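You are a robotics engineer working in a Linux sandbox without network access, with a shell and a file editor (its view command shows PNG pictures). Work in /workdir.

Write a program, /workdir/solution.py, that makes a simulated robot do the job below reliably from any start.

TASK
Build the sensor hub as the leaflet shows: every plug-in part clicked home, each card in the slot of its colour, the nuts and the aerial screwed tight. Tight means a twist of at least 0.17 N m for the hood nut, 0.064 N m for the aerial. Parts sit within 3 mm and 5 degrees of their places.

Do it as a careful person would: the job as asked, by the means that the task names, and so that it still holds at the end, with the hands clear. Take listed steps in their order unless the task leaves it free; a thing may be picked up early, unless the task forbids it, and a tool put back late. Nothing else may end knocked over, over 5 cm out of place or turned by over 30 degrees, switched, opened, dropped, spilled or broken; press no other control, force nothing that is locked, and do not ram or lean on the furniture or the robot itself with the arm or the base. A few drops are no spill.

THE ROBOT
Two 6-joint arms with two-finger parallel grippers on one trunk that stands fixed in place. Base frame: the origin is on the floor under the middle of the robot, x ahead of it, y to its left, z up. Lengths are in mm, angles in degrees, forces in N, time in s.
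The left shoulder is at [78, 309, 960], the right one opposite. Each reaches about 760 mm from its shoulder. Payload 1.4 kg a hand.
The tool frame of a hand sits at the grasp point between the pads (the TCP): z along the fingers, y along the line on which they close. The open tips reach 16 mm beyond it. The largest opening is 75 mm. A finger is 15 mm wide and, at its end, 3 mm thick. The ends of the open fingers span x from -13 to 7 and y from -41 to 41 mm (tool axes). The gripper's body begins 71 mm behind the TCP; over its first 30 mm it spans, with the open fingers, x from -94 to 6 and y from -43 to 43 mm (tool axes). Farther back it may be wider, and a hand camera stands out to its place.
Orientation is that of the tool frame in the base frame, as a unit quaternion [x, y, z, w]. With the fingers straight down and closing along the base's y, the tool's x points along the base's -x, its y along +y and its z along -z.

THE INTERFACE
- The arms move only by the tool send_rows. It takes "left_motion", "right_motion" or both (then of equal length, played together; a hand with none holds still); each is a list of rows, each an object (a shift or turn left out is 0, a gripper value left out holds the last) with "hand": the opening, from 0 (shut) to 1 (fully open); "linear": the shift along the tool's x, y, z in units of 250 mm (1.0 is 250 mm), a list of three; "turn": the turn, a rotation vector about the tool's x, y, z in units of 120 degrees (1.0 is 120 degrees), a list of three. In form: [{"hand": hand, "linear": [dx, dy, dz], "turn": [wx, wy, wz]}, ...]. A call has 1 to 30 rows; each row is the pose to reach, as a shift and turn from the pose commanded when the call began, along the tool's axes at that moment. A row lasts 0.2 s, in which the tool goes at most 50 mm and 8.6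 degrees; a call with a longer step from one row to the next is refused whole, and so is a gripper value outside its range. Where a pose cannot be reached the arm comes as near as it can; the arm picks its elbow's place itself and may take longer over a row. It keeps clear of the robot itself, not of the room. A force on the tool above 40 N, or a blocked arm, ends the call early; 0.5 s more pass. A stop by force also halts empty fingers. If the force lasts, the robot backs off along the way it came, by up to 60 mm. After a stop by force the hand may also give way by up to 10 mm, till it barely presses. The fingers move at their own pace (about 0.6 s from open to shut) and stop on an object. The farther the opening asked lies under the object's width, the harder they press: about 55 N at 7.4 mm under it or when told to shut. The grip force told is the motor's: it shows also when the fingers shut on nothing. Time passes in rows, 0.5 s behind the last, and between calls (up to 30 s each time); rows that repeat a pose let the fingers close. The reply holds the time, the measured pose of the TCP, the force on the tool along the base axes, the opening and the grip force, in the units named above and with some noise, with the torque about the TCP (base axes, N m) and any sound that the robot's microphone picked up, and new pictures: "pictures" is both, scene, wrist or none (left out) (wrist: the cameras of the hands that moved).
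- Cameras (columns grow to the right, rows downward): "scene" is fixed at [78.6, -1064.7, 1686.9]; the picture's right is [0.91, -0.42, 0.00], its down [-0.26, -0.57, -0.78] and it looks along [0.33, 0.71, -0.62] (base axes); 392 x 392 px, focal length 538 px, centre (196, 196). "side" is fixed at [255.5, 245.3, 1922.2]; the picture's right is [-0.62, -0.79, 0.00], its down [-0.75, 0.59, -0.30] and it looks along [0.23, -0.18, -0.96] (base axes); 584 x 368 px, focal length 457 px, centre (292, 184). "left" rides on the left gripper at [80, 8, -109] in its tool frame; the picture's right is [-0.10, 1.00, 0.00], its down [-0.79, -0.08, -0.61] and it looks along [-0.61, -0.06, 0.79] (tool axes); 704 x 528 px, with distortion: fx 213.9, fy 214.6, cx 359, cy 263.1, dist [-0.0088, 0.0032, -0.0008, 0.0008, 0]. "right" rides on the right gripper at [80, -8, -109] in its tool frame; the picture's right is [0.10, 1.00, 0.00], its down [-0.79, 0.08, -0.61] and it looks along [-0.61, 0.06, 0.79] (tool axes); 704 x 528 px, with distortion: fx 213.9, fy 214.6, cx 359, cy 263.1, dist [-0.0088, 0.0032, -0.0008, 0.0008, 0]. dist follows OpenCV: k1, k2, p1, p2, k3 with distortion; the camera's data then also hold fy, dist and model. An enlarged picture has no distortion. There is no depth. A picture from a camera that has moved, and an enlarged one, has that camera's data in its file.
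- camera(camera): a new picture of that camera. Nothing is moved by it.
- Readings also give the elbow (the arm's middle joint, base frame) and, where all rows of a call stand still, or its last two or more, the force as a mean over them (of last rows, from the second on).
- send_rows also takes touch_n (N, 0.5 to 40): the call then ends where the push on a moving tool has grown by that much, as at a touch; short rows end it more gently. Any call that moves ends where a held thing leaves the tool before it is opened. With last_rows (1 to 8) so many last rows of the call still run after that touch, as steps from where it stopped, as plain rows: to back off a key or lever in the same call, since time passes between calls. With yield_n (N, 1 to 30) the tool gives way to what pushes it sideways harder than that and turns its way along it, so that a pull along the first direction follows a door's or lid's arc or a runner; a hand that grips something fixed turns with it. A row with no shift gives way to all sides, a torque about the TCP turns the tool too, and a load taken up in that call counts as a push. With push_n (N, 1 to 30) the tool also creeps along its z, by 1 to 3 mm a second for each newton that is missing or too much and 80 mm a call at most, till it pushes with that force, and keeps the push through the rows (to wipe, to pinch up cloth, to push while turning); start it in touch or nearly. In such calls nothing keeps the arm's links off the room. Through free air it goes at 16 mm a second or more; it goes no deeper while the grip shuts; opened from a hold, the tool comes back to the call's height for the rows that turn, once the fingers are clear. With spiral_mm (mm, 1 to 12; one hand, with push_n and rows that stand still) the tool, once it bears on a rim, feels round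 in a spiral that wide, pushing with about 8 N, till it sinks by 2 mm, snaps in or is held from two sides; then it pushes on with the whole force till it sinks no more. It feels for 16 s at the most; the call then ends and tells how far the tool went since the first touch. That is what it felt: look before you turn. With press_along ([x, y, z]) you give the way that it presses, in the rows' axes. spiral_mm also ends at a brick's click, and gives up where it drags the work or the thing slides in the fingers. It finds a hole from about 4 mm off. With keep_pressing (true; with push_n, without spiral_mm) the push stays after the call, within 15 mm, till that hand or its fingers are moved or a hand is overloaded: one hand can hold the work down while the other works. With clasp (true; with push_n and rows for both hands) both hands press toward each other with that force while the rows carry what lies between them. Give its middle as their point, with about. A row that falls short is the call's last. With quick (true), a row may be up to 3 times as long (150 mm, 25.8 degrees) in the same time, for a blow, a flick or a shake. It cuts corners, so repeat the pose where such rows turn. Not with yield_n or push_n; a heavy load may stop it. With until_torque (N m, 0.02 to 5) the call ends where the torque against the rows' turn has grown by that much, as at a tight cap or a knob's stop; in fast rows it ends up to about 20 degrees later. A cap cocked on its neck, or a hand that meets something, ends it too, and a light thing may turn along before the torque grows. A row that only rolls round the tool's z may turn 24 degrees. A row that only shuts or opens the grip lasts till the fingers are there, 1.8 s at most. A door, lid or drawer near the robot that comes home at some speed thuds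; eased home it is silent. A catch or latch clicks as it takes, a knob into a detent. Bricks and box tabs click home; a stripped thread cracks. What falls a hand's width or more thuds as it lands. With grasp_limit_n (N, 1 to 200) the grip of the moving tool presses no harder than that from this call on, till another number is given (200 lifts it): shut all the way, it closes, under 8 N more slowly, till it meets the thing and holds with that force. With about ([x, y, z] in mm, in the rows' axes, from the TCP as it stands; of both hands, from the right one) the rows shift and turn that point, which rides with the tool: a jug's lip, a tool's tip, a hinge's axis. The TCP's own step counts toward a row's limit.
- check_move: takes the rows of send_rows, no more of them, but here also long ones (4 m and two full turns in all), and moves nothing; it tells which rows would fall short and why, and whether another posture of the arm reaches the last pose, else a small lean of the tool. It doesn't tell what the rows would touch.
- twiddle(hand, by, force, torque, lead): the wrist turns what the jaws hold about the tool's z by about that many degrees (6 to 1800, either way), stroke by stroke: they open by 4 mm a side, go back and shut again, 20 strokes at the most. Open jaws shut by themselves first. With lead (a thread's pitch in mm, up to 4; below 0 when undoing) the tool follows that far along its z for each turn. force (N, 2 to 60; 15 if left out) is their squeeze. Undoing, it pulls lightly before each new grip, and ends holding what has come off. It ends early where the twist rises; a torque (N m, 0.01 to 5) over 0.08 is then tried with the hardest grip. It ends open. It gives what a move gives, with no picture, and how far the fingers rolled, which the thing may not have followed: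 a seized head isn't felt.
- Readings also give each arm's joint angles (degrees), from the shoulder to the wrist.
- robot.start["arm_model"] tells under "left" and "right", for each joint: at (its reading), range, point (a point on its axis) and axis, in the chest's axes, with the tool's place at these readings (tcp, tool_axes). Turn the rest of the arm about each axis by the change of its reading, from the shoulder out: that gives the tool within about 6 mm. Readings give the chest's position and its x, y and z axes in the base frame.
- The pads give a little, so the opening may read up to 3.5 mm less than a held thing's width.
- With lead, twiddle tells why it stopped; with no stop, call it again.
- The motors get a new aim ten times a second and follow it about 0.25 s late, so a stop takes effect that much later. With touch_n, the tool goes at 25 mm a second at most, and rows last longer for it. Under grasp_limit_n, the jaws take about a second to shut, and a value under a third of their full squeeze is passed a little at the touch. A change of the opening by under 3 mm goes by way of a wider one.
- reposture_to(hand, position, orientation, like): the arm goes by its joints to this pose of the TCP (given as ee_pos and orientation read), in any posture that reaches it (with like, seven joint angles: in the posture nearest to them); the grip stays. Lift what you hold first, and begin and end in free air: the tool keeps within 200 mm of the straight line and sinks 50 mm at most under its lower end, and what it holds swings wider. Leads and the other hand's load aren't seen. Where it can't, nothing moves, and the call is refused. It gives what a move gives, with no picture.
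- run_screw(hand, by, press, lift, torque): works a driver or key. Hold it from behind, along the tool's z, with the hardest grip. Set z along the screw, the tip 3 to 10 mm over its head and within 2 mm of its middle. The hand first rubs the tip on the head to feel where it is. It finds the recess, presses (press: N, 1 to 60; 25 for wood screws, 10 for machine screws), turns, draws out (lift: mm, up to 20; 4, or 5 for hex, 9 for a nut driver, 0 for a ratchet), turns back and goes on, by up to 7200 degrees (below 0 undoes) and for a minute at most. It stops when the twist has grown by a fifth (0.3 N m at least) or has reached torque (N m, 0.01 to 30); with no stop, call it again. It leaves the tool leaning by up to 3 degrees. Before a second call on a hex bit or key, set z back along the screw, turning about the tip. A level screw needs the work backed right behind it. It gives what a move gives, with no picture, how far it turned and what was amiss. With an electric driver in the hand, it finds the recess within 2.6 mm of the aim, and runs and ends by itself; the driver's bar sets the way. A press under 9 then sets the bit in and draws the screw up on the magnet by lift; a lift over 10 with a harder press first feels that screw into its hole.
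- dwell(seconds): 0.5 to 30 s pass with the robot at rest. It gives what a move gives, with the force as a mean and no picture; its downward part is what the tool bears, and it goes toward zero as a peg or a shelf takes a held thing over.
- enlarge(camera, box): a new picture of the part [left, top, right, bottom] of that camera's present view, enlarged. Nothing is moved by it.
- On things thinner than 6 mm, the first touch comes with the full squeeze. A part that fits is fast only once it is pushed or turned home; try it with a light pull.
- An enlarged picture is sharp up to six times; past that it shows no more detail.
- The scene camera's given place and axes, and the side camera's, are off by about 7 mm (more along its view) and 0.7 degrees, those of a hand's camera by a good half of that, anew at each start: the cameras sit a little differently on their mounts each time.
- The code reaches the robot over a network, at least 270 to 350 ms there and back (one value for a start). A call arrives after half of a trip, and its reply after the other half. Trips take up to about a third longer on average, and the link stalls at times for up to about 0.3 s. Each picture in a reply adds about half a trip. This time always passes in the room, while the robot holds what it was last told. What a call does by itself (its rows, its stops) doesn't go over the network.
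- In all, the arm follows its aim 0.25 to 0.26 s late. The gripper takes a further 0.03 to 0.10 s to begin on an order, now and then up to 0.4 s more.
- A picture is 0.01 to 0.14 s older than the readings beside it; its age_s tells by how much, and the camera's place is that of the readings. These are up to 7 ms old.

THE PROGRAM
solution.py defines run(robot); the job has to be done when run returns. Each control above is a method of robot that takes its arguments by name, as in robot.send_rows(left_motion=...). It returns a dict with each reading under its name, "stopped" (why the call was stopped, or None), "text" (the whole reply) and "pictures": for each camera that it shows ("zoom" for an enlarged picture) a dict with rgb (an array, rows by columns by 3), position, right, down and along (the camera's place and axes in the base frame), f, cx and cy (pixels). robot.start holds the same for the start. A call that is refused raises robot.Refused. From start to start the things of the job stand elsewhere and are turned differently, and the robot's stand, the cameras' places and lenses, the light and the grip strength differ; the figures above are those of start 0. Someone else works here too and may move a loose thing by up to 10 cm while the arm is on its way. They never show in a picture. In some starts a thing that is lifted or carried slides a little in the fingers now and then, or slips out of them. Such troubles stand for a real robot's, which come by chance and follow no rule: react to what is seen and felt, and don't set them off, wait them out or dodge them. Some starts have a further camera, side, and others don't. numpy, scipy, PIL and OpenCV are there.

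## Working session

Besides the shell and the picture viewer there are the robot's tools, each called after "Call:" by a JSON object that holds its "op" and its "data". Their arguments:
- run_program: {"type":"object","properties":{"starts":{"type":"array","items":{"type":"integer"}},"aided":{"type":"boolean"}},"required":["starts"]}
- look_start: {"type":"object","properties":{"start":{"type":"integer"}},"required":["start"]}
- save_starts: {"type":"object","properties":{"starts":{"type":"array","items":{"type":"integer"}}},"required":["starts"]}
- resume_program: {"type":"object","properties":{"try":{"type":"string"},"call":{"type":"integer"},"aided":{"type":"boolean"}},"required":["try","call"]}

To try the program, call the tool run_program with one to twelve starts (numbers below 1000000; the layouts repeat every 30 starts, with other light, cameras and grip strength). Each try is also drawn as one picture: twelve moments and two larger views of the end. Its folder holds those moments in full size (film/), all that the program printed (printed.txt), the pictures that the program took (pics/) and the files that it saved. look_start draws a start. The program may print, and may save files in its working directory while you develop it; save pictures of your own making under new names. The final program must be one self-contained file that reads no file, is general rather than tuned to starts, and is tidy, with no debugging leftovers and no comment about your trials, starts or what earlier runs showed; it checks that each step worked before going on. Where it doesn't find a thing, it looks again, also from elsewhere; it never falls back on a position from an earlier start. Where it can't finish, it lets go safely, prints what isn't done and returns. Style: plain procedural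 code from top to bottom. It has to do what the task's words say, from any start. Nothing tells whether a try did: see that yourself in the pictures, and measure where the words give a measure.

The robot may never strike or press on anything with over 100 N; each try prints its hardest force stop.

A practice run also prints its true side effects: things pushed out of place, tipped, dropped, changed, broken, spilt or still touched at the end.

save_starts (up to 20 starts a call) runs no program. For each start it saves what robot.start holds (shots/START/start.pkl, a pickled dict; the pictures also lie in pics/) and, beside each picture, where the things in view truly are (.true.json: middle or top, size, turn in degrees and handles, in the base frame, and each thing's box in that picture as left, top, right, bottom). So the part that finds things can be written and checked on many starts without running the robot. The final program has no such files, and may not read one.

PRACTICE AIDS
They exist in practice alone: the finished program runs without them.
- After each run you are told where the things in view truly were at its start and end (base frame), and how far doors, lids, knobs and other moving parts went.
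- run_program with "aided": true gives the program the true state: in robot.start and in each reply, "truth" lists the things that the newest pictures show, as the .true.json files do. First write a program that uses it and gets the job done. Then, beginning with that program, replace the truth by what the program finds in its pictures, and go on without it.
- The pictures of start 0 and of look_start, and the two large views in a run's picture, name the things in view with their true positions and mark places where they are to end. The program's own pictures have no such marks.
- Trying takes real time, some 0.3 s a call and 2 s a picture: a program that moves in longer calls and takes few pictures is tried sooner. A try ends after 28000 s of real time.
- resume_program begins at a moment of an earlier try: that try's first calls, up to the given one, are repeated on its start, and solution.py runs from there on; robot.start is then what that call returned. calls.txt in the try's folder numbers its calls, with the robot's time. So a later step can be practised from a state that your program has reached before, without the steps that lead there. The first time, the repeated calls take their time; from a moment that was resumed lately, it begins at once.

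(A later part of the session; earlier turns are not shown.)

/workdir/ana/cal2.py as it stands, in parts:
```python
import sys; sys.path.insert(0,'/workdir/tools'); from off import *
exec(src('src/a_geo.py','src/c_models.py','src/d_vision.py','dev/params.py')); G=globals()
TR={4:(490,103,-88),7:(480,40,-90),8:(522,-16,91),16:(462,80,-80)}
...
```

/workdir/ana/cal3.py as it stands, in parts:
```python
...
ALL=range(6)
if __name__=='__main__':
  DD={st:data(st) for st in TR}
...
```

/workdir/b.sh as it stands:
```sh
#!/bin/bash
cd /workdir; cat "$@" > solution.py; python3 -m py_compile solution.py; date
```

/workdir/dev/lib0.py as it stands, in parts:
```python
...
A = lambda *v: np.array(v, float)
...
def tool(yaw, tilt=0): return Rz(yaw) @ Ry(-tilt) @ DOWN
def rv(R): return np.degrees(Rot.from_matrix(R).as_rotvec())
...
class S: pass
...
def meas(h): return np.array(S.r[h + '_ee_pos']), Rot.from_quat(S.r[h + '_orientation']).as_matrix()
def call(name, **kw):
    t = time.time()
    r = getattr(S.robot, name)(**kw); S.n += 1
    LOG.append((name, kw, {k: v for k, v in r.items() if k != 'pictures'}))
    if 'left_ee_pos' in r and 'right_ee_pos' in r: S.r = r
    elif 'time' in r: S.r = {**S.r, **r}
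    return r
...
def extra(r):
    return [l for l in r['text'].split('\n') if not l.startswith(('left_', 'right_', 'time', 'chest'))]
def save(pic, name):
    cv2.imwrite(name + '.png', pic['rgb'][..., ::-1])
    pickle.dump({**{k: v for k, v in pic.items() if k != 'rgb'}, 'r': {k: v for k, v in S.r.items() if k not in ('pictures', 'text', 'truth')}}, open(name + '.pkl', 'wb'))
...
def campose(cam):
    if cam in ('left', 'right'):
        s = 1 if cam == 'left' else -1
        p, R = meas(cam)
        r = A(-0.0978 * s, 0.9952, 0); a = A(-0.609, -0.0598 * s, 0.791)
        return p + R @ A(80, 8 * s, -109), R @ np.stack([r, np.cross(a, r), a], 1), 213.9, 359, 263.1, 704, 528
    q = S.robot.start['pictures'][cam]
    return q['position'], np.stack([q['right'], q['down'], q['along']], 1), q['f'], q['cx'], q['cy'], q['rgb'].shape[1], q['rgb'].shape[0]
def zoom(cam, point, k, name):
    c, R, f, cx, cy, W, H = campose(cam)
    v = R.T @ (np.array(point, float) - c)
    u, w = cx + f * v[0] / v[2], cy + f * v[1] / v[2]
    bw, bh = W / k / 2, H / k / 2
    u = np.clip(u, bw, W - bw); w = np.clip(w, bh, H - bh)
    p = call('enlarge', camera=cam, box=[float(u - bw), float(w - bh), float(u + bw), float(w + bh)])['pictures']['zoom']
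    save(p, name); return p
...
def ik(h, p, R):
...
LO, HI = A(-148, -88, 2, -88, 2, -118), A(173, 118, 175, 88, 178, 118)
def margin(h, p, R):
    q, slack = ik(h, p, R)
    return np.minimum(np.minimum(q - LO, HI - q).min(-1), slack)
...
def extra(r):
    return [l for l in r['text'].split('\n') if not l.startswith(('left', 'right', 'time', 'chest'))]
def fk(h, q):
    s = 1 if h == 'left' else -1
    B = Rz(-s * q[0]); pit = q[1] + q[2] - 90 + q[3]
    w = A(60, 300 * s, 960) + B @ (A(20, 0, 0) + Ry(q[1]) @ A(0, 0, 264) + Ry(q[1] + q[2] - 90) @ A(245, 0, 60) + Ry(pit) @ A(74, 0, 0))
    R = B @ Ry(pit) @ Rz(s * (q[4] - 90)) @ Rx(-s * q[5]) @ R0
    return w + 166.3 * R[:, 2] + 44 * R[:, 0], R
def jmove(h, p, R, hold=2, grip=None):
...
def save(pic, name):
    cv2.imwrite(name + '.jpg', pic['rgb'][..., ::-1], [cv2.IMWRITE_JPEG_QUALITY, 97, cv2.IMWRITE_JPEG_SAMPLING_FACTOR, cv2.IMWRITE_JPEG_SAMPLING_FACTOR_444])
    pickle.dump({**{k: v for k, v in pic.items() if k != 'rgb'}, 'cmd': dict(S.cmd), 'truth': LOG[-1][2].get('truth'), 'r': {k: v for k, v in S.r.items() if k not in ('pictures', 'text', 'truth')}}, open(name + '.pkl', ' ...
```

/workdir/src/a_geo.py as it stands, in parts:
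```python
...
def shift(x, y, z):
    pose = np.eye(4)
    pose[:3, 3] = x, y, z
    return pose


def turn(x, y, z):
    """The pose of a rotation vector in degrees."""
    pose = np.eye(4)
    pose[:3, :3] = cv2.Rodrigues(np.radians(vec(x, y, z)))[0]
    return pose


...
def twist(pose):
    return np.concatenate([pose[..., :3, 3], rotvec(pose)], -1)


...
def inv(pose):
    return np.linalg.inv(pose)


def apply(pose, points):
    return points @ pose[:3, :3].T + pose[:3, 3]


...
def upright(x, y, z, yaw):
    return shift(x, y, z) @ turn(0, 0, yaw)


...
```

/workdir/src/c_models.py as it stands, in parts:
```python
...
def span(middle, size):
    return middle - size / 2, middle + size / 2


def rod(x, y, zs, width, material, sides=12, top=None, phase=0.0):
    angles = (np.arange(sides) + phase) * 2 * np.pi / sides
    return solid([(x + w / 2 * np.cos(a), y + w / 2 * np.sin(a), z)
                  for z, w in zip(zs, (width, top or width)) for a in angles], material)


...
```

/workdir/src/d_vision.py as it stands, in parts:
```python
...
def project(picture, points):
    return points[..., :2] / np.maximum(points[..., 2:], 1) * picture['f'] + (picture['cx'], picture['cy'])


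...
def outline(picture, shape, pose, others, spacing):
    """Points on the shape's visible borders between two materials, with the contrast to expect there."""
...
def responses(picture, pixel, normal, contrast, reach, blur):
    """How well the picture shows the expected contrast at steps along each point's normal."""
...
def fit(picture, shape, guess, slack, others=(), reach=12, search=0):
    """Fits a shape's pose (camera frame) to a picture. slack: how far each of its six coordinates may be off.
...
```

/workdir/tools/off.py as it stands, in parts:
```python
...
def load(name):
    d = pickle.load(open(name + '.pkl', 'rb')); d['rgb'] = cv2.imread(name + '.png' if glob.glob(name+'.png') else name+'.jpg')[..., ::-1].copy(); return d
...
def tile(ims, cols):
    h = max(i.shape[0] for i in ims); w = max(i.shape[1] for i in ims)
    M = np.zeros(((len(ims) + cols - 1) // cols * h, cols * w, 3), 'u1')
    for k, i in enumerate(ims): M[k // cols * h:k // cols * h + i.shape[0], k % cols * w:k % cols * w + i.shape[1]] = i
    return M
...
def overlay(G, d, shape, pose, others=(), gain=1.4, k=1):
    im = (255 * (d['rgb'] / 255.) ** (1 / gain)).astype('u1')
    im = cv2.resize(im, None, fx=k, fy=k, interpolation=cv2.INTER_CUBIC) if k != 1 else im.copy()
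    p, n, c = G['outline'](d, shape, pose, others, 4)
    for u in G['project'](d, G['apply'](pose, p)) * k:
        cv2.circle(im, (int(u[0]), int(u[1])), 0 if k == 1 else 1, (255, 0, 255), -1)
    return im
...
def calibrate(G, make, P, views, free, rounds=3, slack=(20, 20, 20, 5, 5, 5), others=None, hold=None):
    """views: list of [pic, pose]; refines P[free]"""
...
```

View /workdir/v/a.png

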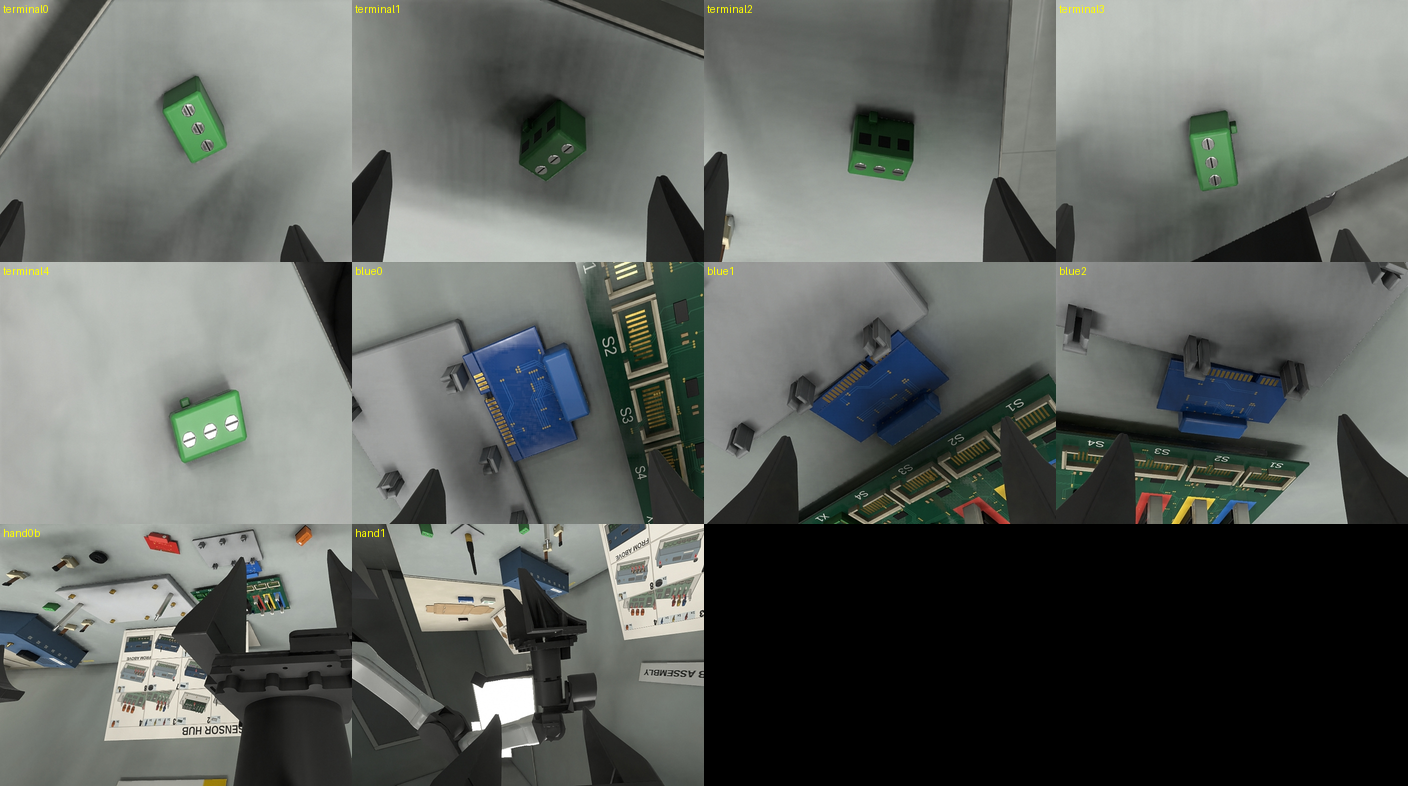

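```bash
cd /workdir; cat > ana/fr2.py <<'EOF'
exec(open('/workdir/dev/lib0.py').read())
def jac(h,q):
    p,R=fk(h,q); J=[]
    for j in range(6):
        d=np.zeros(6); d[j]=.01; p2,R2=fk(h,q+d); J.append(np.r_[(p2-p)/1000,np.radians(rv(R2@R.T))]/np.radians(.01))
    return np.array(J).T
L=pickle.load(open('runs/008_start8/log.pkl','rb')); E=[];T=[]
for n,(name,kw,r) in enumerate(L):
    if 'qcmd' not in r: continue
    h,qc=r['qcmd']; q=np.array(r[h+'_joint angles'])[[0,1,3,4,5,6]]
    E.append(np.radians(qc-q)); T.append(jac(h,q).T@np.r_[r[h+'_contact_force'],r[h+'_wrist_torque']])
    if n in range(6,40): print(q-qc, T[-1])
E=np.array(E);T=np.array(T)
for j in range(6): print(j,np.polyfit(E[:,j],T[:,j],1),np.corrcoef(E[:,j],T[:,j])[0,1])
EOF
python3 ana/fr2.py | tr -s ' ' | tail -26; cat dev/e3.py; grep -n "cmd" runs/005_start2/printed.txt | cut -c1-200 | tail -22
```

```text
[ 0.14 -0.18 -0.02 0.19 0.25 0.11] [ 0.2 -0.04 0.26 0.3 -0.09 0.06]
[ 0.14 -0.08 -0.12 0.29 0.15 0.21] [ 0.11 -0.12 -0.43 -0.3 -0.03 0.02]
[ 0.24 0.12 -0.32 0.59 0.35 0.41] [-0. -0.1 -0.89 -0.74 0.04 0.01]
[ 0.34 0.32 -0.42 0.49 0.65 0.61] [ 0.24 0.12 0.12 0.04 -0.09 0.07]
[ 0.14 0.52 -0.42 0.69 0.45 0.41] [-0.17 -0.12 0.04 0.16 0.09 -0.01]
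[ 0.14 0.72 -0.32 0.59 0.35 0.51] [-0.16 -0.25 -1.16 -0.92 0.06 -0.04]
[ 0.24 1.02 -0.32 0.69 0.55 0.31] [ 0.19 0.08 -0.39 -0.41 -0.07 0.04]
[ 0.24 1.02 -0.32 0.59 0.55 0.51] [-0.06 -0.25 -1.05 -0.8 0.07 0.01]
[-0.16 -0.68 0.58 -0.51 -0.25 -0.59] [-0.21 0.07 0.54 0.43 0.1 -0.08]
[-0.16 -0.68 0.58 -0.61 -0.35 -0.59] [ 0.02 0.13 0.25 0.14 -0. -0.05]
[-0.16 -0.68 0.58 -0.61 -0.35 -0.59] [ 0.08 0.12 0.45 0.32 -0.05 0.01]
[ 0.34 0.92 -0.22 0.39 0.45 0.31] [ 0.18 -0.54 -1.41 -0.95 -0.02 -0.02]
[ 0.34 1.02 -0.12 0.29 0.55 0.21] [-0.04 -0.22 -0.83 -0.63 0.05 -0.02]
[ 0.34 0.92 -0.12 0.29 0.55 0.21] [ 0.05 -0.3 -0.77 -0.52 -0. 0.02]
[-0.26 -0.78 0.78 -0.51 -0.45 -0.49] [-0.26 0.19 0.87 0.69 0.07 -0.03]
[-0.16 -0.78 0.78 -0.71 -0.65 -0.59] [ 0.04 0.3 0.9 0.65 -0.06 0. ]
[-0.16 -0.78 0.78 -0.71 -0.65 -0.59] [-0.15 -0.07 0.32 0.34 0.05 -0.05]
[ 0.34 0.92 -0.12 0.49 0.45 0.31] [-0.03 0.1 -0.61 -0.63 0.05 0. ]
[ 0.34 0.92 -0.12 0.49 0.55 0.31] [-0.04 -0.31 -0.72 -0.46 0.01 -0.01]
[-0.36 -0.48 0.98 -0.71 -0.45 -0.59] [-0.03 0.64 1.2 0.71 -0.01 -0.05]
0 [-13.46 -0.04] -0.3026059440133104
1 [7.05 0.04] 0.3484218623347858
2 [-49.05 -0.12] -0.6896617588035969
3 [25.18 0.03] 0.44894255131973154
4 [-2.28 0.02] -0.19906945076557164
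5 [-2.52 -0. ] -0.49232966322648414
def main(robot):
    # start 2: chassis (580,90)
    post = A(605, 218, 800)
    R = tool(-5, 35)
    hop('left', post - 90 * R[:, 2], R, hold=2)
    zoom('left', post, 2.5, 'a0')
    move('left', post, R, step=15, hold=2)
    zoom('left', post, 2.5, 'a1')
    move('left', post, R, grip=0, hold=5)
    for k in range(1, 5):
        move('left', post + A(-25 * k, 25*k, 0), R, step=5, hold=1)
    zoom('left', post+A(-100,100,0), 2.5, 'a2')
    move('left', S.cmd['left'][0], R, grip=75, hold=4)
    move('left', S.cmd['left'][0] + A(-30, 0, 120), R, hold=1)
    move('left', (300, 500, 980), tool(30), hold=1)
    zoom('side', (620, 90, 750), 4, 'chassis')
    for i,(dx,dy) in enumerate([(30,60),(30,-60),(-30,60),(-30,-60)]): zoom('side', (651+dx, 427+dy, 750), 6, f'sb{i}')
    zoom('side', (731, -290, 800), 5, 'hood')
1:2 left cmd [553.57 222.5  873.72] err [-0.37 -3.5   7.68] [-0.55 -0.65 -0.21] F [0.4, 0.2, 1.4] w 75.2 stop None t 4.0 []
2:4 left cmd [605. 218. 800.] err [-5.1 -2.   3.1] [-0.1   0.42  0.04] F [-3.0, 0.3, 0.6] w 75.2 stop None t 7.2 []
3:6 left cmd [605. 218. 800.] err [-3.6  0.8  3.6] [-0.31  0.21  1.06] F [-3.6, 0.0, 2.2] w 9.9 stop None t 10.3 []
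4:7 left cmd [580. 243. 800.] err [ 20.8 -21.3   2.7] [-1.42 -4.49 -1.04] F [10.1, -6.7, 0.8] w 10.4 stop None t 12.9 []
5:8 left cmd [555. 268. 800.] err [ 24.1 -31.8   2.4] [-2.05 -5.41 -3.76] F [8.0, -9.3, -0.1] w 11.0 stop None t 15.6 []
6:9 left cmd [530. 293. 800.] err [ 22.8 -36.1   2.7] [-2.31 -5.07 -5.17] F [8.4, -9.7, 0.8] w 11.2 stop None t 18.3 []
7:10 left cmd [505. 318. 800.] err [ 24.5 -38.5   3. ] [-2.69 -4.83 -6.62] F [7.1, -10.0, -0.6] w 11.5 stop None t 20.9 []
8:12 left cmd [505. 318. 800.] err [ 3.2 -4.  -5.1] [-0.68  0.05 -1.23] F [1.8, -0.7, -1.0] w 75.0 stop None t 23.9 []
9:13 left cmd [475. 318. 920.] err [-0.7 -3.4 -9.1] [-0.53  0.77 -0.83] F [-0.2, -0.1, -0.7] w 75.0 stop None t 25.8 []
10:14 left cmd [300. 500. 980.] err [ 1.  -2.6 -1.1] [ 0.15 -0.55  0.38] F [-1.8, -0.7, -0.4] w 75.0 stop None t 28.2 []
```

```bash
cd /workdir; ls runs/005_start2; python3 - <<'EOF'
import sys; sys.path.insert(0,'tools'); from off import *
d=load('runs/008_start8/hand1'); im=(255*(d['rgb']/255.)**(1/1.8)).astype('u1')[60:480,200:560]
out('a',cv2.resize(im,None,fx=2.2,fy=2.2,interpolation=cv2.INTER_CUBIC))
EOF
```

```text
a0.pkl
a0.png
a1.pkl
a1.png
a2.pkl
a2.png
calls.txt
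chassis.pkl
chassis.png
film
film.png
hood.pkl
hood.png
log.pkl
pics
printed.txt
sb0.pkl
sb0.png
sb1.pkl
sb1.png
sb2.pkl
sb2.png
sb3.pkl
sb3.png
solution.py
```

View /workdir/v/a.png

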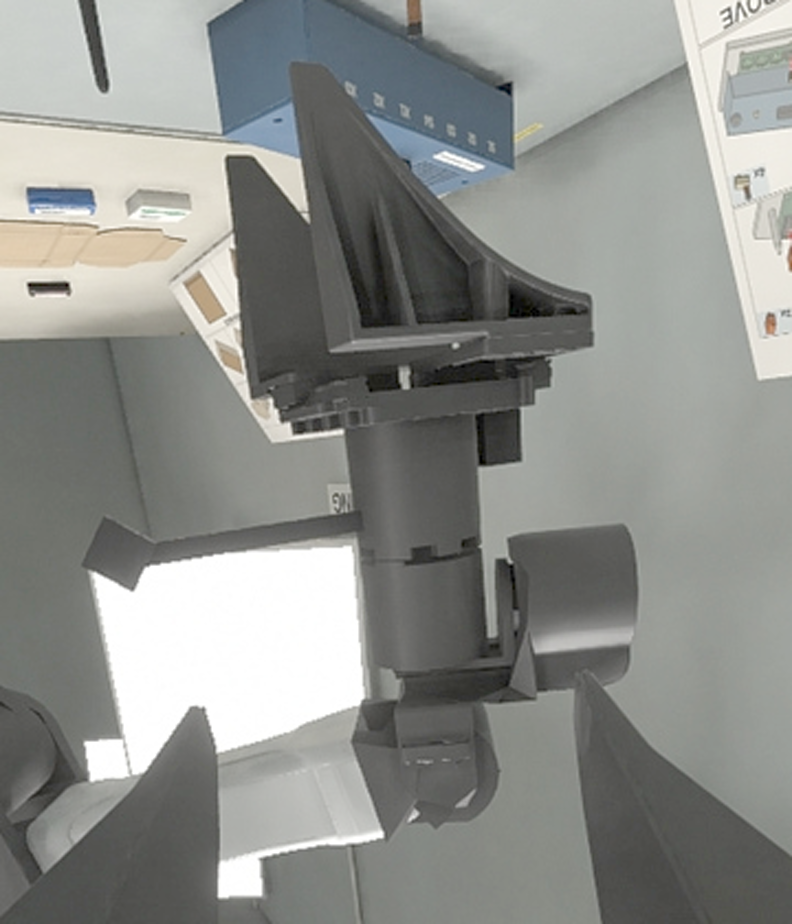

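```bash
cd /workdir; cat >> ana/fr2.py <<'EOF'
print()
L=pickle.load(open('runs/005_start2/log.pkl','rb'))
for k in range(1,5):
    r=L[5+k][2]; qc=ik('left',A(605-25*k,218+25*k,800),tool(-5,35))[0]; q=np.array(r['left_joint angles'])[[0,1,3,4,5,6]]
    t=jac('left',q).T@np.r_[r['left_contact_force'],r['left_wrist_torque']]; print(q-qc,t,t/np.radians(q-qc))
EOF
python3 ana/fr2.py | tail -4
```

```text
[ 1.88  1.8  -1.73 -4.78 -0.11  1.14] [ 2.41 -1.98 -3.84 -2.27 -0.11  0.16] [ 73.3  -62.94 127.4   27.16  54.39   8.21]
[ 2.68  2.13 -1.49 -6.25 -1.95  0.21] [ 4.09 -1.4  -3.2  -1.92 -0.55 -0.03] [ 87.45 -37.67 122.9   17.57  16.28  -7.86]
[ 3.25  1.94 -1.2  -5.84 -2.98 -0.21] [ 4.3  -1.84 -3.62 -2.04 -0.7  -0.14] [ 75.95 -54.27 173.46  20.06  13.37  37.64]
[ 3.44  2.13 -1.62 -5.1  -4.17 -0.77] [ 4.48 -0.98 -2.64 -1.57 -0.69 -0.26] [ 74.65 -26.28  93.44  17.62   9.54  19.05]
```

```bash
cd /workdir; cat > ana/reach.py <<'EOF'
exec(open('/workdir/dev/lib0.py').read())
import json,glob
for st in range(20):
  s={}
  for f in glob.glob(f'/workdir/shots/{st}/pics/*.true.json'):
    for t in json.load(open(f))['things']: s[t['name'],tuple(t['centre'])]=t
  txt=''
  for (n,c),t in s.items():
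    if 'chassis' in n: continue
    c=A(*c); z={'main board':777,'hub hood':815}.get(n,t['foot_top_z'][1]-5 if 'card' not in n else 748)
    if 'flex' in n: z=750
    best={}
    for h in ('left','right'):
      for tilt in range(0,75,5):
        if z-740+109*np.cos(np.radians(tilt))-80*np.sin(np.radians(tilt))-20<0 and tilt>45: continue
        for k in range(4):
          for mis in range(-45,46,5):
            if mis and 'main' not in n and 'hood' not in n and np.hypot(c[0]-60,abs(c[1])-300)<560: continue
            R=tool(t['yaw']+90*k+mis,tilt); p=A(c[0],c[1],z)-9*R[:,2]
            q,sl=ik(h,p,R)
            if np.minimum(q-LO,HI-q).min()>2 and sl>5: best[abs(mis),tilt]=h
    b=min(best) if best else None
    if b is None or b[0]>0 or b[1]>=35 or 'main' in n or 'hood' in n: txt+=f' {n.split()[0][:4] if "hood" not in n else "hood"}({c[0]:.0f},{c[1]:.0f}):{b}'
  print(st,txt)
EOF
python3 ana/reach.py
```

```text
0  main(715,348):(0, 45) hood(645,-275):(0, 25) rela(702,121):(0, 45) flex(756,-259):None
1  main(559,392):(0, 0) hood(509,-136):(0, 0)
2  main(651,427):(0, 30) hood(731,-290):(0, 65)
3  main(738,378):(0, 50) hood(632,-436):(0, 30) fuse(647,124):(0, 35)
4  main(525,395):(0, 0) hood(581,-237):(0, 15) term(608,-75):(0, 35)
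5  main(639,410):(0, 30) hood(585,-212):(0, 15) rela(687,92):(0, 45) fuse(664,166):(0, 35) flex(724,-245):(0, 45) flex(682,-74):(15, 45)
6  main(550,439):(0, 0) hood(633,-198):(0, 25) blue(699,368):(5, 45) red(676,250):(0, 35) fuse(657,-60):(0, 45)
7  main(594,410):(0, 15) hood(558,-294):(0, 0) fuse(614,-77):(0, 35)
8  main(556,273):(0, 0) hood(654,-434):(0, 35) rela(632,102):(0, 35)
9  main(715,516):(10, 60) hood(594,-217):(0, 15) rela(673,325):(0, 40) fuse(741,179):(0, 50) flex(727,0):None
10  main(676,337):(0, 35) hood(586,-374):(0, 15) blue(671,-2):None flex(637,-69):(0, 35) flex(680,-320):(0, 35)
11  main(605,348):(0, 15) hood(626,-356):(0, 25)
12  main(625,345):(0, 20) hood(678,-395):(0, 35) red(739,313):None
13  main(670,303):(0, 30) hood(688,-460):(0, 40) fuse(658,-40):(0, 50) flex(702,-89):(5, 45)
14  main(704,548):(0, 50) hood(638,-171):(0, 30) rela(679,312):(0, 35) flex(721,-97):None
15  main(633,570):(0, 40) hood(651,-209):(0, 35)
16  main(551,410):(0, 0) hood(549,-247):(0, 0)
17  main(625,424):(0, 25) hood(624,-254):(0, 25) red(664,239):(0, 35) rela(643,-19):(0, 45) flex(643,-75):(0, 40)
18  main(739,433):(10, 60) hood(639,-256):(0, 25) fuse(695,58):(0, 50) fuse(699,130):(10, 50) term(702,-12):None
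19  main(690,359):(0, 40) hood(774,-458):(10, 70) fuse(734,-291):(0, 50)
```

```bash
cd /workdir; python3 - <<'EOF'
import sys; sys.path.insert(0,'tools'); from off import *
ims=[]
for n,box in [('004_start1/flex2',(200,120,520,440)),('004_start1/flex0',(220,110,540,430)),('008_start8/terminal2',(200,120,520,440)),('004_start1/relay3',(130,160,490,520)),('004_start1/card1',(0,0,704,528)),('004_start1/card3',(0,0,704,528)),('004_start1/aer0',(100,0,628,528)),('004_start1/post0',(100,0,628,528))]:
        d=load('runs/'+n); im=(255*(d['rgb']/255.)**(1/1.6)).astype('u1')[box[1]:box[3],box[0]:box[2]]
        k=380/im.shape[1]; ims.append(cv2.resize(im,None,fx=k,fy=k,interpolation=cv2.INTER_CUBIC))
out('a',tile(ims,4))
EOF
```

```text
(no output)
```

View /workdir/v/a.png

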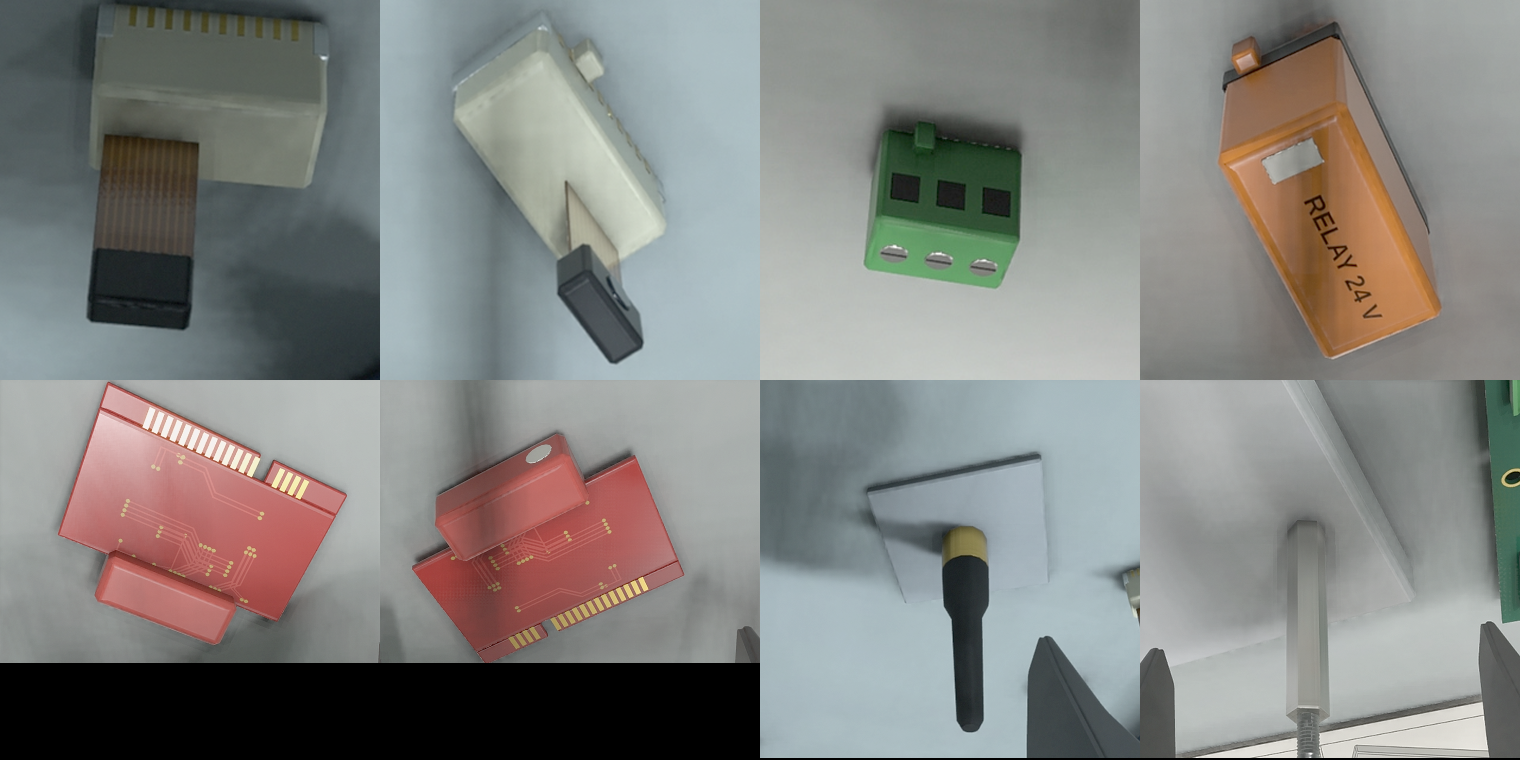

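```bash
cd /workdir; cat > ana/parts1.py <<'EOF'
import sys; sys.path.insert(0,'/workdir/tools'); from off import *
exec(src('src/a_geo.py','src/c_models.py','src/d_vision.py','dev/params.py')); G=globals()
import time
def relay(P):
    globals().update(P)
    return [box((-7.5,7.5),(-14,14),(bh,h),'orange',r),box(span(0,bw),span(0,bl),(0,bh),'black'),box(span(kx,kw),(-16,-14),(k0,k1),'orange'),box(span(mx,mw),span(my,ml),(h,h+.1),'white')]
def fuse(P):
    globals().update(P)
    return [box((-13,13),span(0,w),(0,h),'purple',r)]+[box(span(s*bx,bw),span(0,w+.2),(0,bh),'white') for s in (-1,1)]
def flex(P):
    globals().update(P)
    return [box((-12,12),(-6,6),(0,h),'cream',r),box(span(kx,kw),(-8,-6),(k0,k1),'cream'),box(span(tx,tw),span(ty,.4),(h,t0),'brown'),box(span(tx,ew),span(ty,et),(t0,t1),'black',.5)]
def terminal(P):
    globals().update(P)
    return [box((-11,11),(-7,7),(0,h),'green',r),box(span(kx,kw),(-9,-7),(k0,k1),'green')]+[b for x in (-px,0,px) for b in (box(span(x,ww),(-7.1,-7),(w0,w1),'black'),rod(x,sy,(h,h+.2),sd,'white'))]
def card(P,c='red'):
    globals().update(P)
    n0,n1=span(ny,nw)
    return [box(span(0,t),(-28,28),(nh,ph),c),box(span(0,t),(-28,n0),(0,nh),c),box(span(0,t),(n1,28),(0,nh),c),box(span(0,bt),span(0,bl),(b0,b1),c,r),rod(0,dy,(b1,b1+.1),dd,'white'),
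            box(span(0,t+.1),(g0,g1),(gz0,gz1),'gold'),box(span(0,t+.1),(g2,g3),(gz0,gz1),'gold')]
def nut(P):
    globals().update(P)
    return [rod(0,0,(0,h),22,'black',20)]
def aerial(P):
    globals().update(P)
    return [rod(0,0,(0,z0),d0,'gold'),rod(0,0,(z0,z1),d1,'black'),rod(0,0,(z1,z2),d1,'black',top=d2),rod(0,0,(z2,z3),d2,'black',top=d3),rod(0,0,(z3,z3+2),d3,'black',top=d3-3)]
PP={'relay':dict(bh=4,h=27,r=1,bw=15.2,bl=28.2,kx=3.8,kw=3,k0=1,k1=5,mx=0,mw=7,my=-10.5,ml=3.5),
'fuse':dict(w=10,h=18,r=1,bx=8,bw=6,bh=5),
'flex':dict(h=13,r=1,kx=5,kw=3,k0=1,k1=4,tx=-5.5,tw=10,ty=0,t0=32,t1=38,ew=10,et=4),
'terminal':dict(h=18,r=1,kx=5,kw=3,k0=1,k1=5,px=7,ww=4.4,w0=8,w1=13,sy=0,sd=4.4),
'card':dict(t=2,nh=6,ph=34,ny=10,nw=3,bt=12,bl=32,b0=34,b1=44,r=1,dy=10,dd=5,g0=-19,g1=8,g2=12,g3=20,gz0=.5,gz1=5.5),
'nut':dict(h=11),'aerial':dict(z0=10,d0=11,z1=24,d1=11,z2=28,d2=7,z3=62,d3=6)}
def support(d,shape,pose,others=()):
    p,n,c=outline(d,shape,pose,others,4)
    if len(p)<5: return 0
    o,r=responses(d,project(d,apply(pose,p)),n,c,1.5,1.0)
    return np.minimum(r.max(1),.3).sum()/.3-.4*len(p)
def recog(d,shape,poses,search,slack):
    res=[]
    for T in poses:
        T,sh,_=fit(d,shape,T,slack,reach=24,search=search); res.append((support(d,shape,T),sh,T))
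    res.sort(key=lambda a:-a[0]); return res
if __name__=='__main__':
  V={};ims=[]
  for name,run,pre,W,yaws in [('relay','004_start1','relay',upright(310,330,740,34),[0]),('fuse','004_start1','fuse',upright(355,220,740,175),[0]),('flex','004_start1','flex',upright(374,-247,740,133),[0]),
     ('terminal','008_start8','terminal',upright(280,-109,740,-20),[0]),('card','004_start1','card',upright(421,340,744,-55),[0,90,180,270]),('nut','004_start1','nut',upright(447,-258,740,0),[0]),('aerial','004_start1','aer',upright(370,-333,744,0),[0])]:
    m=G[name](PP[name]); V[name]=[]
    for i in range(5 if name!='aerial' else 3):
        d=load(f'runs/{run}/{pre}{i}'); C=campose(d); t=time.time()
        Ws=[W@turn(0,0,y) for y in yaws]
        if name=='card': Ws=[w@turn(0,s*81,0)@shift(0,0,-22) for w in Ws for s in (-1,1)]
        res=recog(d,m,[inv(C)@w for w in Ws],220,(20,20,20,4,4,6))
        T,sh,_=fit(d,m,res[0][2],(10,10,10,3,3,3),reach=24)
        V[name].append([d,T]); print(name,i,'%.2f'%sh,twist(C@T),'%.1fs'%(time.time()-t))
        ims.append(cv2.resize(overlay(G,d,m,T,k=2),(300,225),interpolation=cv2.INTER_AREA))
  out('a',tile(ims,5)); pickle.dump({k:[v[1] for v in vs] for k,vs in V.items()},open('ana/parts1.pkl','wb'))
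EOF
export OMP_NUM_THREADS=1 OPENBLAS_NUM_THREADS=1; python3 ana/parts1.py | awk '{print $1,$2,$3,$NF}' | xargs
```

```text
relay 0 0.87 0.2s relay 1 0.70 0.2s relay 2 0.87 0.2s relay 3 0.80 0.2s relay 4 0.65 0.2s fuse 0 0.62 0.2s fuse 1 0.81 0.2s fuse 2 0.71 0.2s fuse 3 0.78 0.2s fuse 4 0.90 0.2s flex 0 0.68 0.2s flex 1 0.51 0.3s flex 2 0.66 0.2s flex 3 0.66 0.2s flex 4 0.74 0.3s terminal 0 0.69 0.2s terminal 1 0.71 0.2s terminal 2 0.79 0.2s terminal 3 0.67 0.2s terminal 4 0.27 0.2s card 0 0.82 1.0s card 1 0.70 0.8s card 2 0.86 0.8s card 3 0.84 0.9s card 4 0.73 0.9s nut 0 0.65 0.2s nut 1 0.59 0.2s nut 2 0.83 0.2s nut 3 0.56 0.2s nut 4 0.36 0.2s aerial 0 0.77 0.2s aerial 1 0.60 0.2s aerial 2 0.44 0.2s
```

View /workdir/v/a.png

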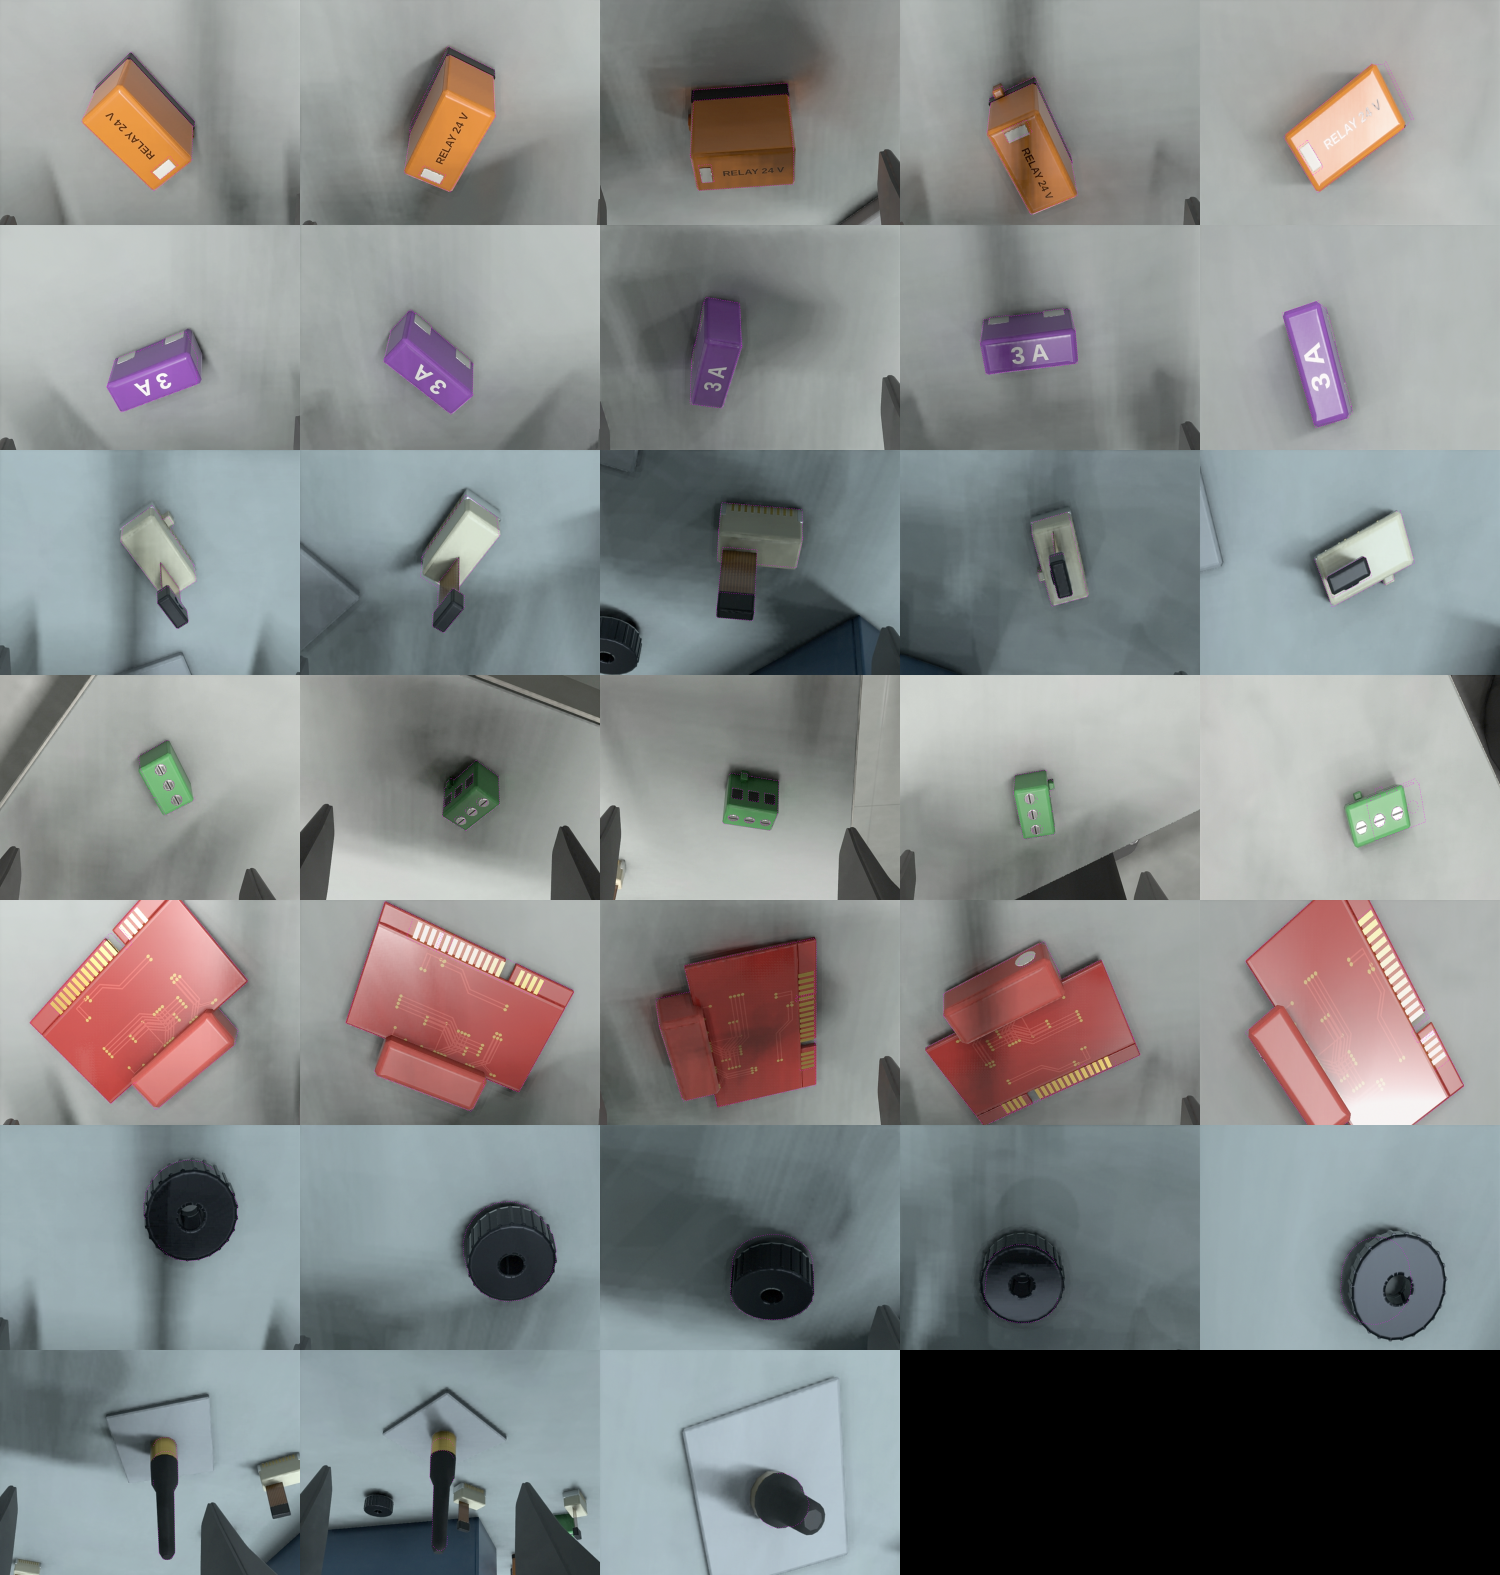

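```bash
cd /workdir; cat > ana/parts2.py <<'EOF'
exec(open('/workdir/ana/parts1.py').read().split("if __name__")[0])
TT=pickle.load(open('ana/parts1.pkl','rb')); ims=[]
for name,run,pre,fixed in [('relay','004_start1','relay',['h']),('fuse','004_start1','fuse',['h']),('flex','004_start1','flex',['t1']),('terminal','008_start8','terminal',['h']),('card','004_start1','card',['b1']),('nut','004_start1','nut',[]),('aerial','004_start1','aer',['d0'])]:
    V=[[load(f'runs/{run}/{pre}{i}'),T] for i,T in enumerate(TT[name])]
    for v in V: v[1]=fit(v[0],G[name](PP[name]),v[1],(10,10,10,3,3,3),reach=24,search=50)[0]
    print(name); calibrate(G,G[name],PP[name],V,[k for k in PP[name] if k not in fixed and k!='r'],rounds=4)
    for v in V[:3] if name!='aerial' else V[:2]:
        u=project(v[0],apply(v[1],np.concatenate([b['points'] for b in G[name](PP[name])]))); c=(u.min(0)+u.max(0))/2; s=np.ptp(u,axis=0).max()/2+10
        im=overlay(G,v[0],G[name](PP[name]),v[1],k=2); ims.append(cv2.resize(cv2.getRectSubPix(im,(int(4*s),int(4*s)),tuple(map(float,2*c))),(300,300),interpolation=cv2.INTER_AREA))
out('a',tile(ims,5))
EOF
export OMP_NUM_THREADS=1 OPENBLAS_NUM_THREADS=1; python3 ana/parts2.py
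```

```text
relay
share 0.93 share 0.74 share 0.87 share 0.80 share 0.89 
bh=4.23, bw=14.68, bl=27.50, kx=3.84, kw=3.29, k0=2.50?, k1=4.41?, mx=0.14, mw=6.77, my=-10.81, ml=3.37
fuse
share 0.71 share 0.82 share 0.78 share 0.79 share 0.92 
w=9.70, bx=7.98, bw=6.13, bh=3.69?
flex
share 0.71 share 0.58 share 0.75 share 0.63 share 0.85 
h=12.14, kx=5.09, kw=2.68, k0=0.08?, k1=6.16?, tx=-5.47, tw=9.77, ty=-0.08, t0=31.42, ew=9.65, et=3.89
terminal
share 0.97 share 0.91 share 0.92 share 0.95 share 0.42 
kx=4.88, kw=3.47?, k0=1.10?, k1=3.84?, px=7.12, ww=3.95, w0=8.49, w1=13.56, sy=1.04, sd=4.49
card
share 0.76 share 0.73 share 0.91 share 0.83 share 0.75 
t=0.85, nh=5.98, ph=34.01, ny=9.70, nw=2.05, bt=10.64, bl=32.00, b0=33.31?, dy=10.03, dd=5.57, g0=-18.75, g1=6.22, g2=11.49, g3=21.68?, gz0=0.65, gz1=5.47?
nut
share 0.65 share 0.63 share 0.81 share 0.60 share 0.35 
h=10.48
aerial
share 0.85 share 0.68 share 0.52 
z0=9.04?, z1=21.16?, d1=11.00, z2=26.36?, d2=7.13, z3=55.36?, d3=5.87
```

View /workdir/v/a.png

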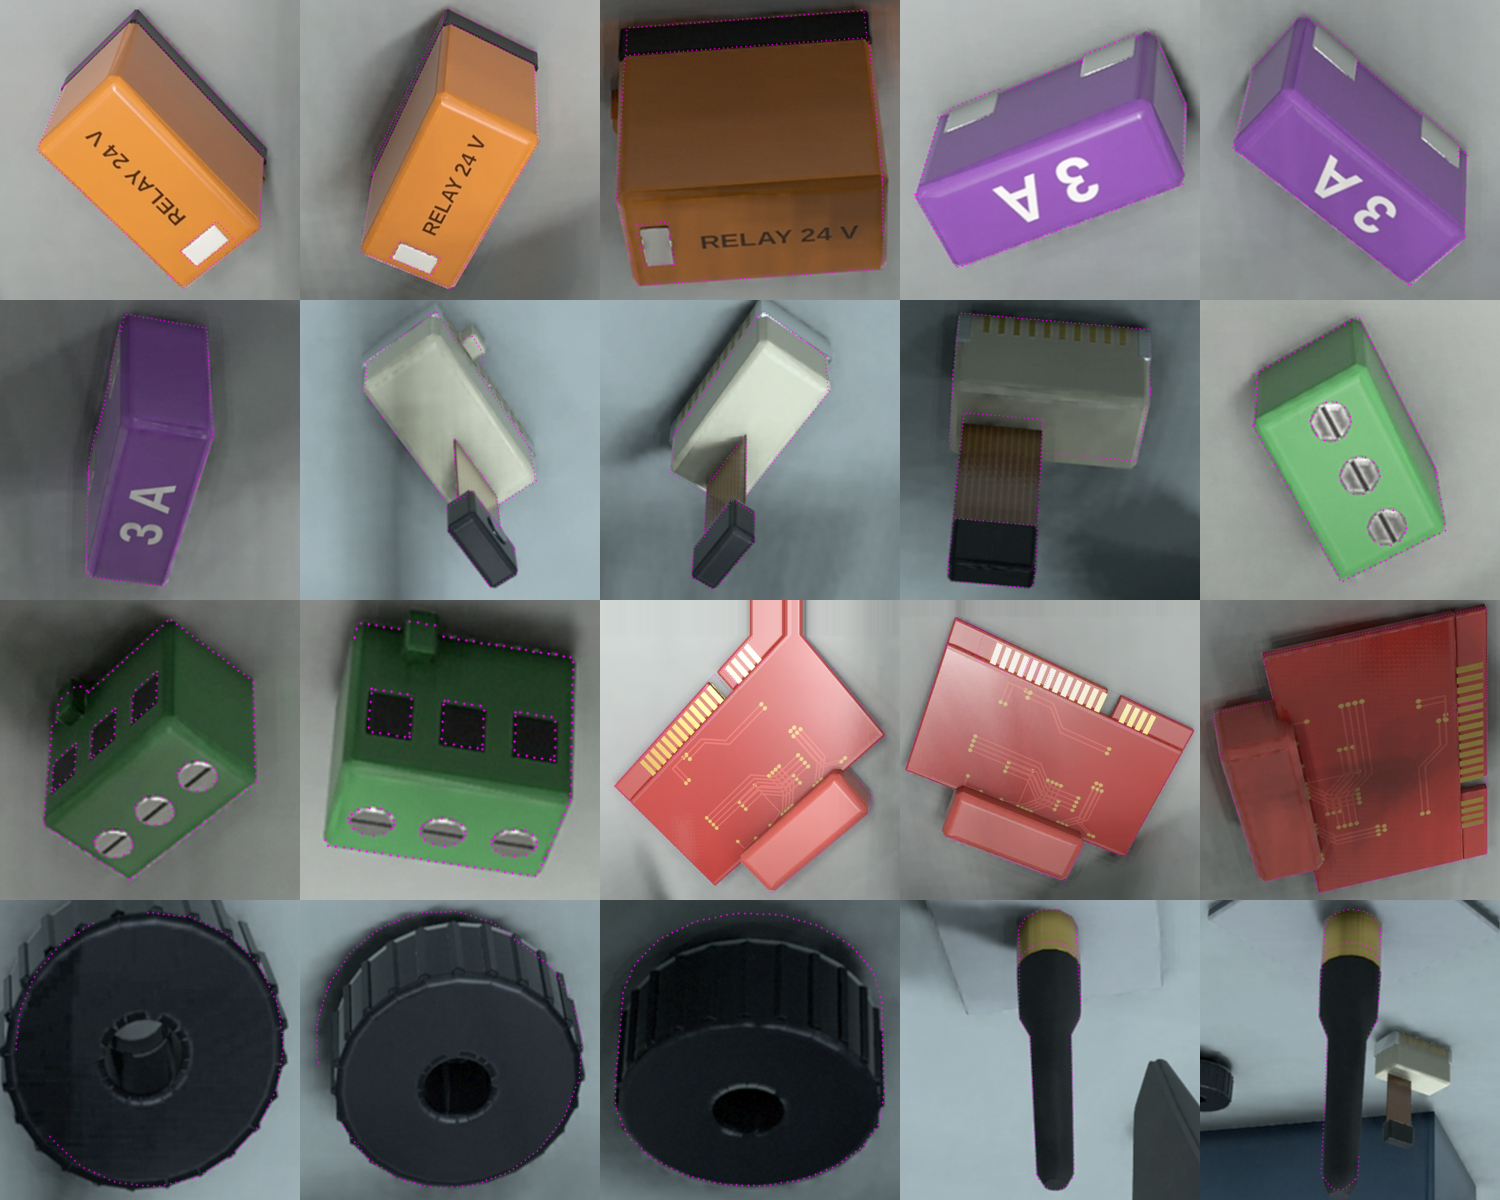

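```bash
cd /workdir; cat > dev/e6.py <<'EOF'
def main(robot):
    import io, contextlib
    with contextlib.redirect_stdout(io.StringIO()):
      for h, s in (('left', 1), ('right', -1)): jmove(h, A(250, 520 * s, 1000), tool(40 * s, 10))
      for h, s in (('left', 1), ('right', -1)):
        n = 0
        for x, y, yaw, tilt in [(320, 480, 25, 66), (480, 470, 15, 78), (510, 250, -10, 78), (340, 250, -10, 66), (320, 40, -35, 66), (470, 60, -20, 78)]:
            R = tool(yaw * s, tilt); p = A(x, y * s, 1080) - R @ A(80, 8 * s, -109)
            assert margin(h, p, R) > 3
            jmove(h, p, R, grip=(75, 40, 15, 75, 75, 75)[n], hold=3)
            save(call('enlarge', camera=h, box=[176., 0., 542., 274.5])['pictures']['zoom'], f'sv_{h}{n}')
            if n < 3: zoom(h, meas(h)[0], 3, f'fin_{h}{n}')
            n += 1
        jmove(h, A(250, 520 * s, 1000), tool(40 * s, 10))
      t = S.r['time']; p, R = A(260, 500, 990), tool(35, 12)
      r = call('reposture_to', hand='left', position=p.tolist(), orientation=Rot.from_matrix(R).as_quat().tolist())
    if robot.start['left_ee_pos'][0] == 277.6: print(r['time'] - t, meas('left')[0] - p, extra(r))
EOF
./b.sh dev/lib0.py dev/e6.py
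```

```text
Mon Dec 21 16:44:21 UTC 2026
```

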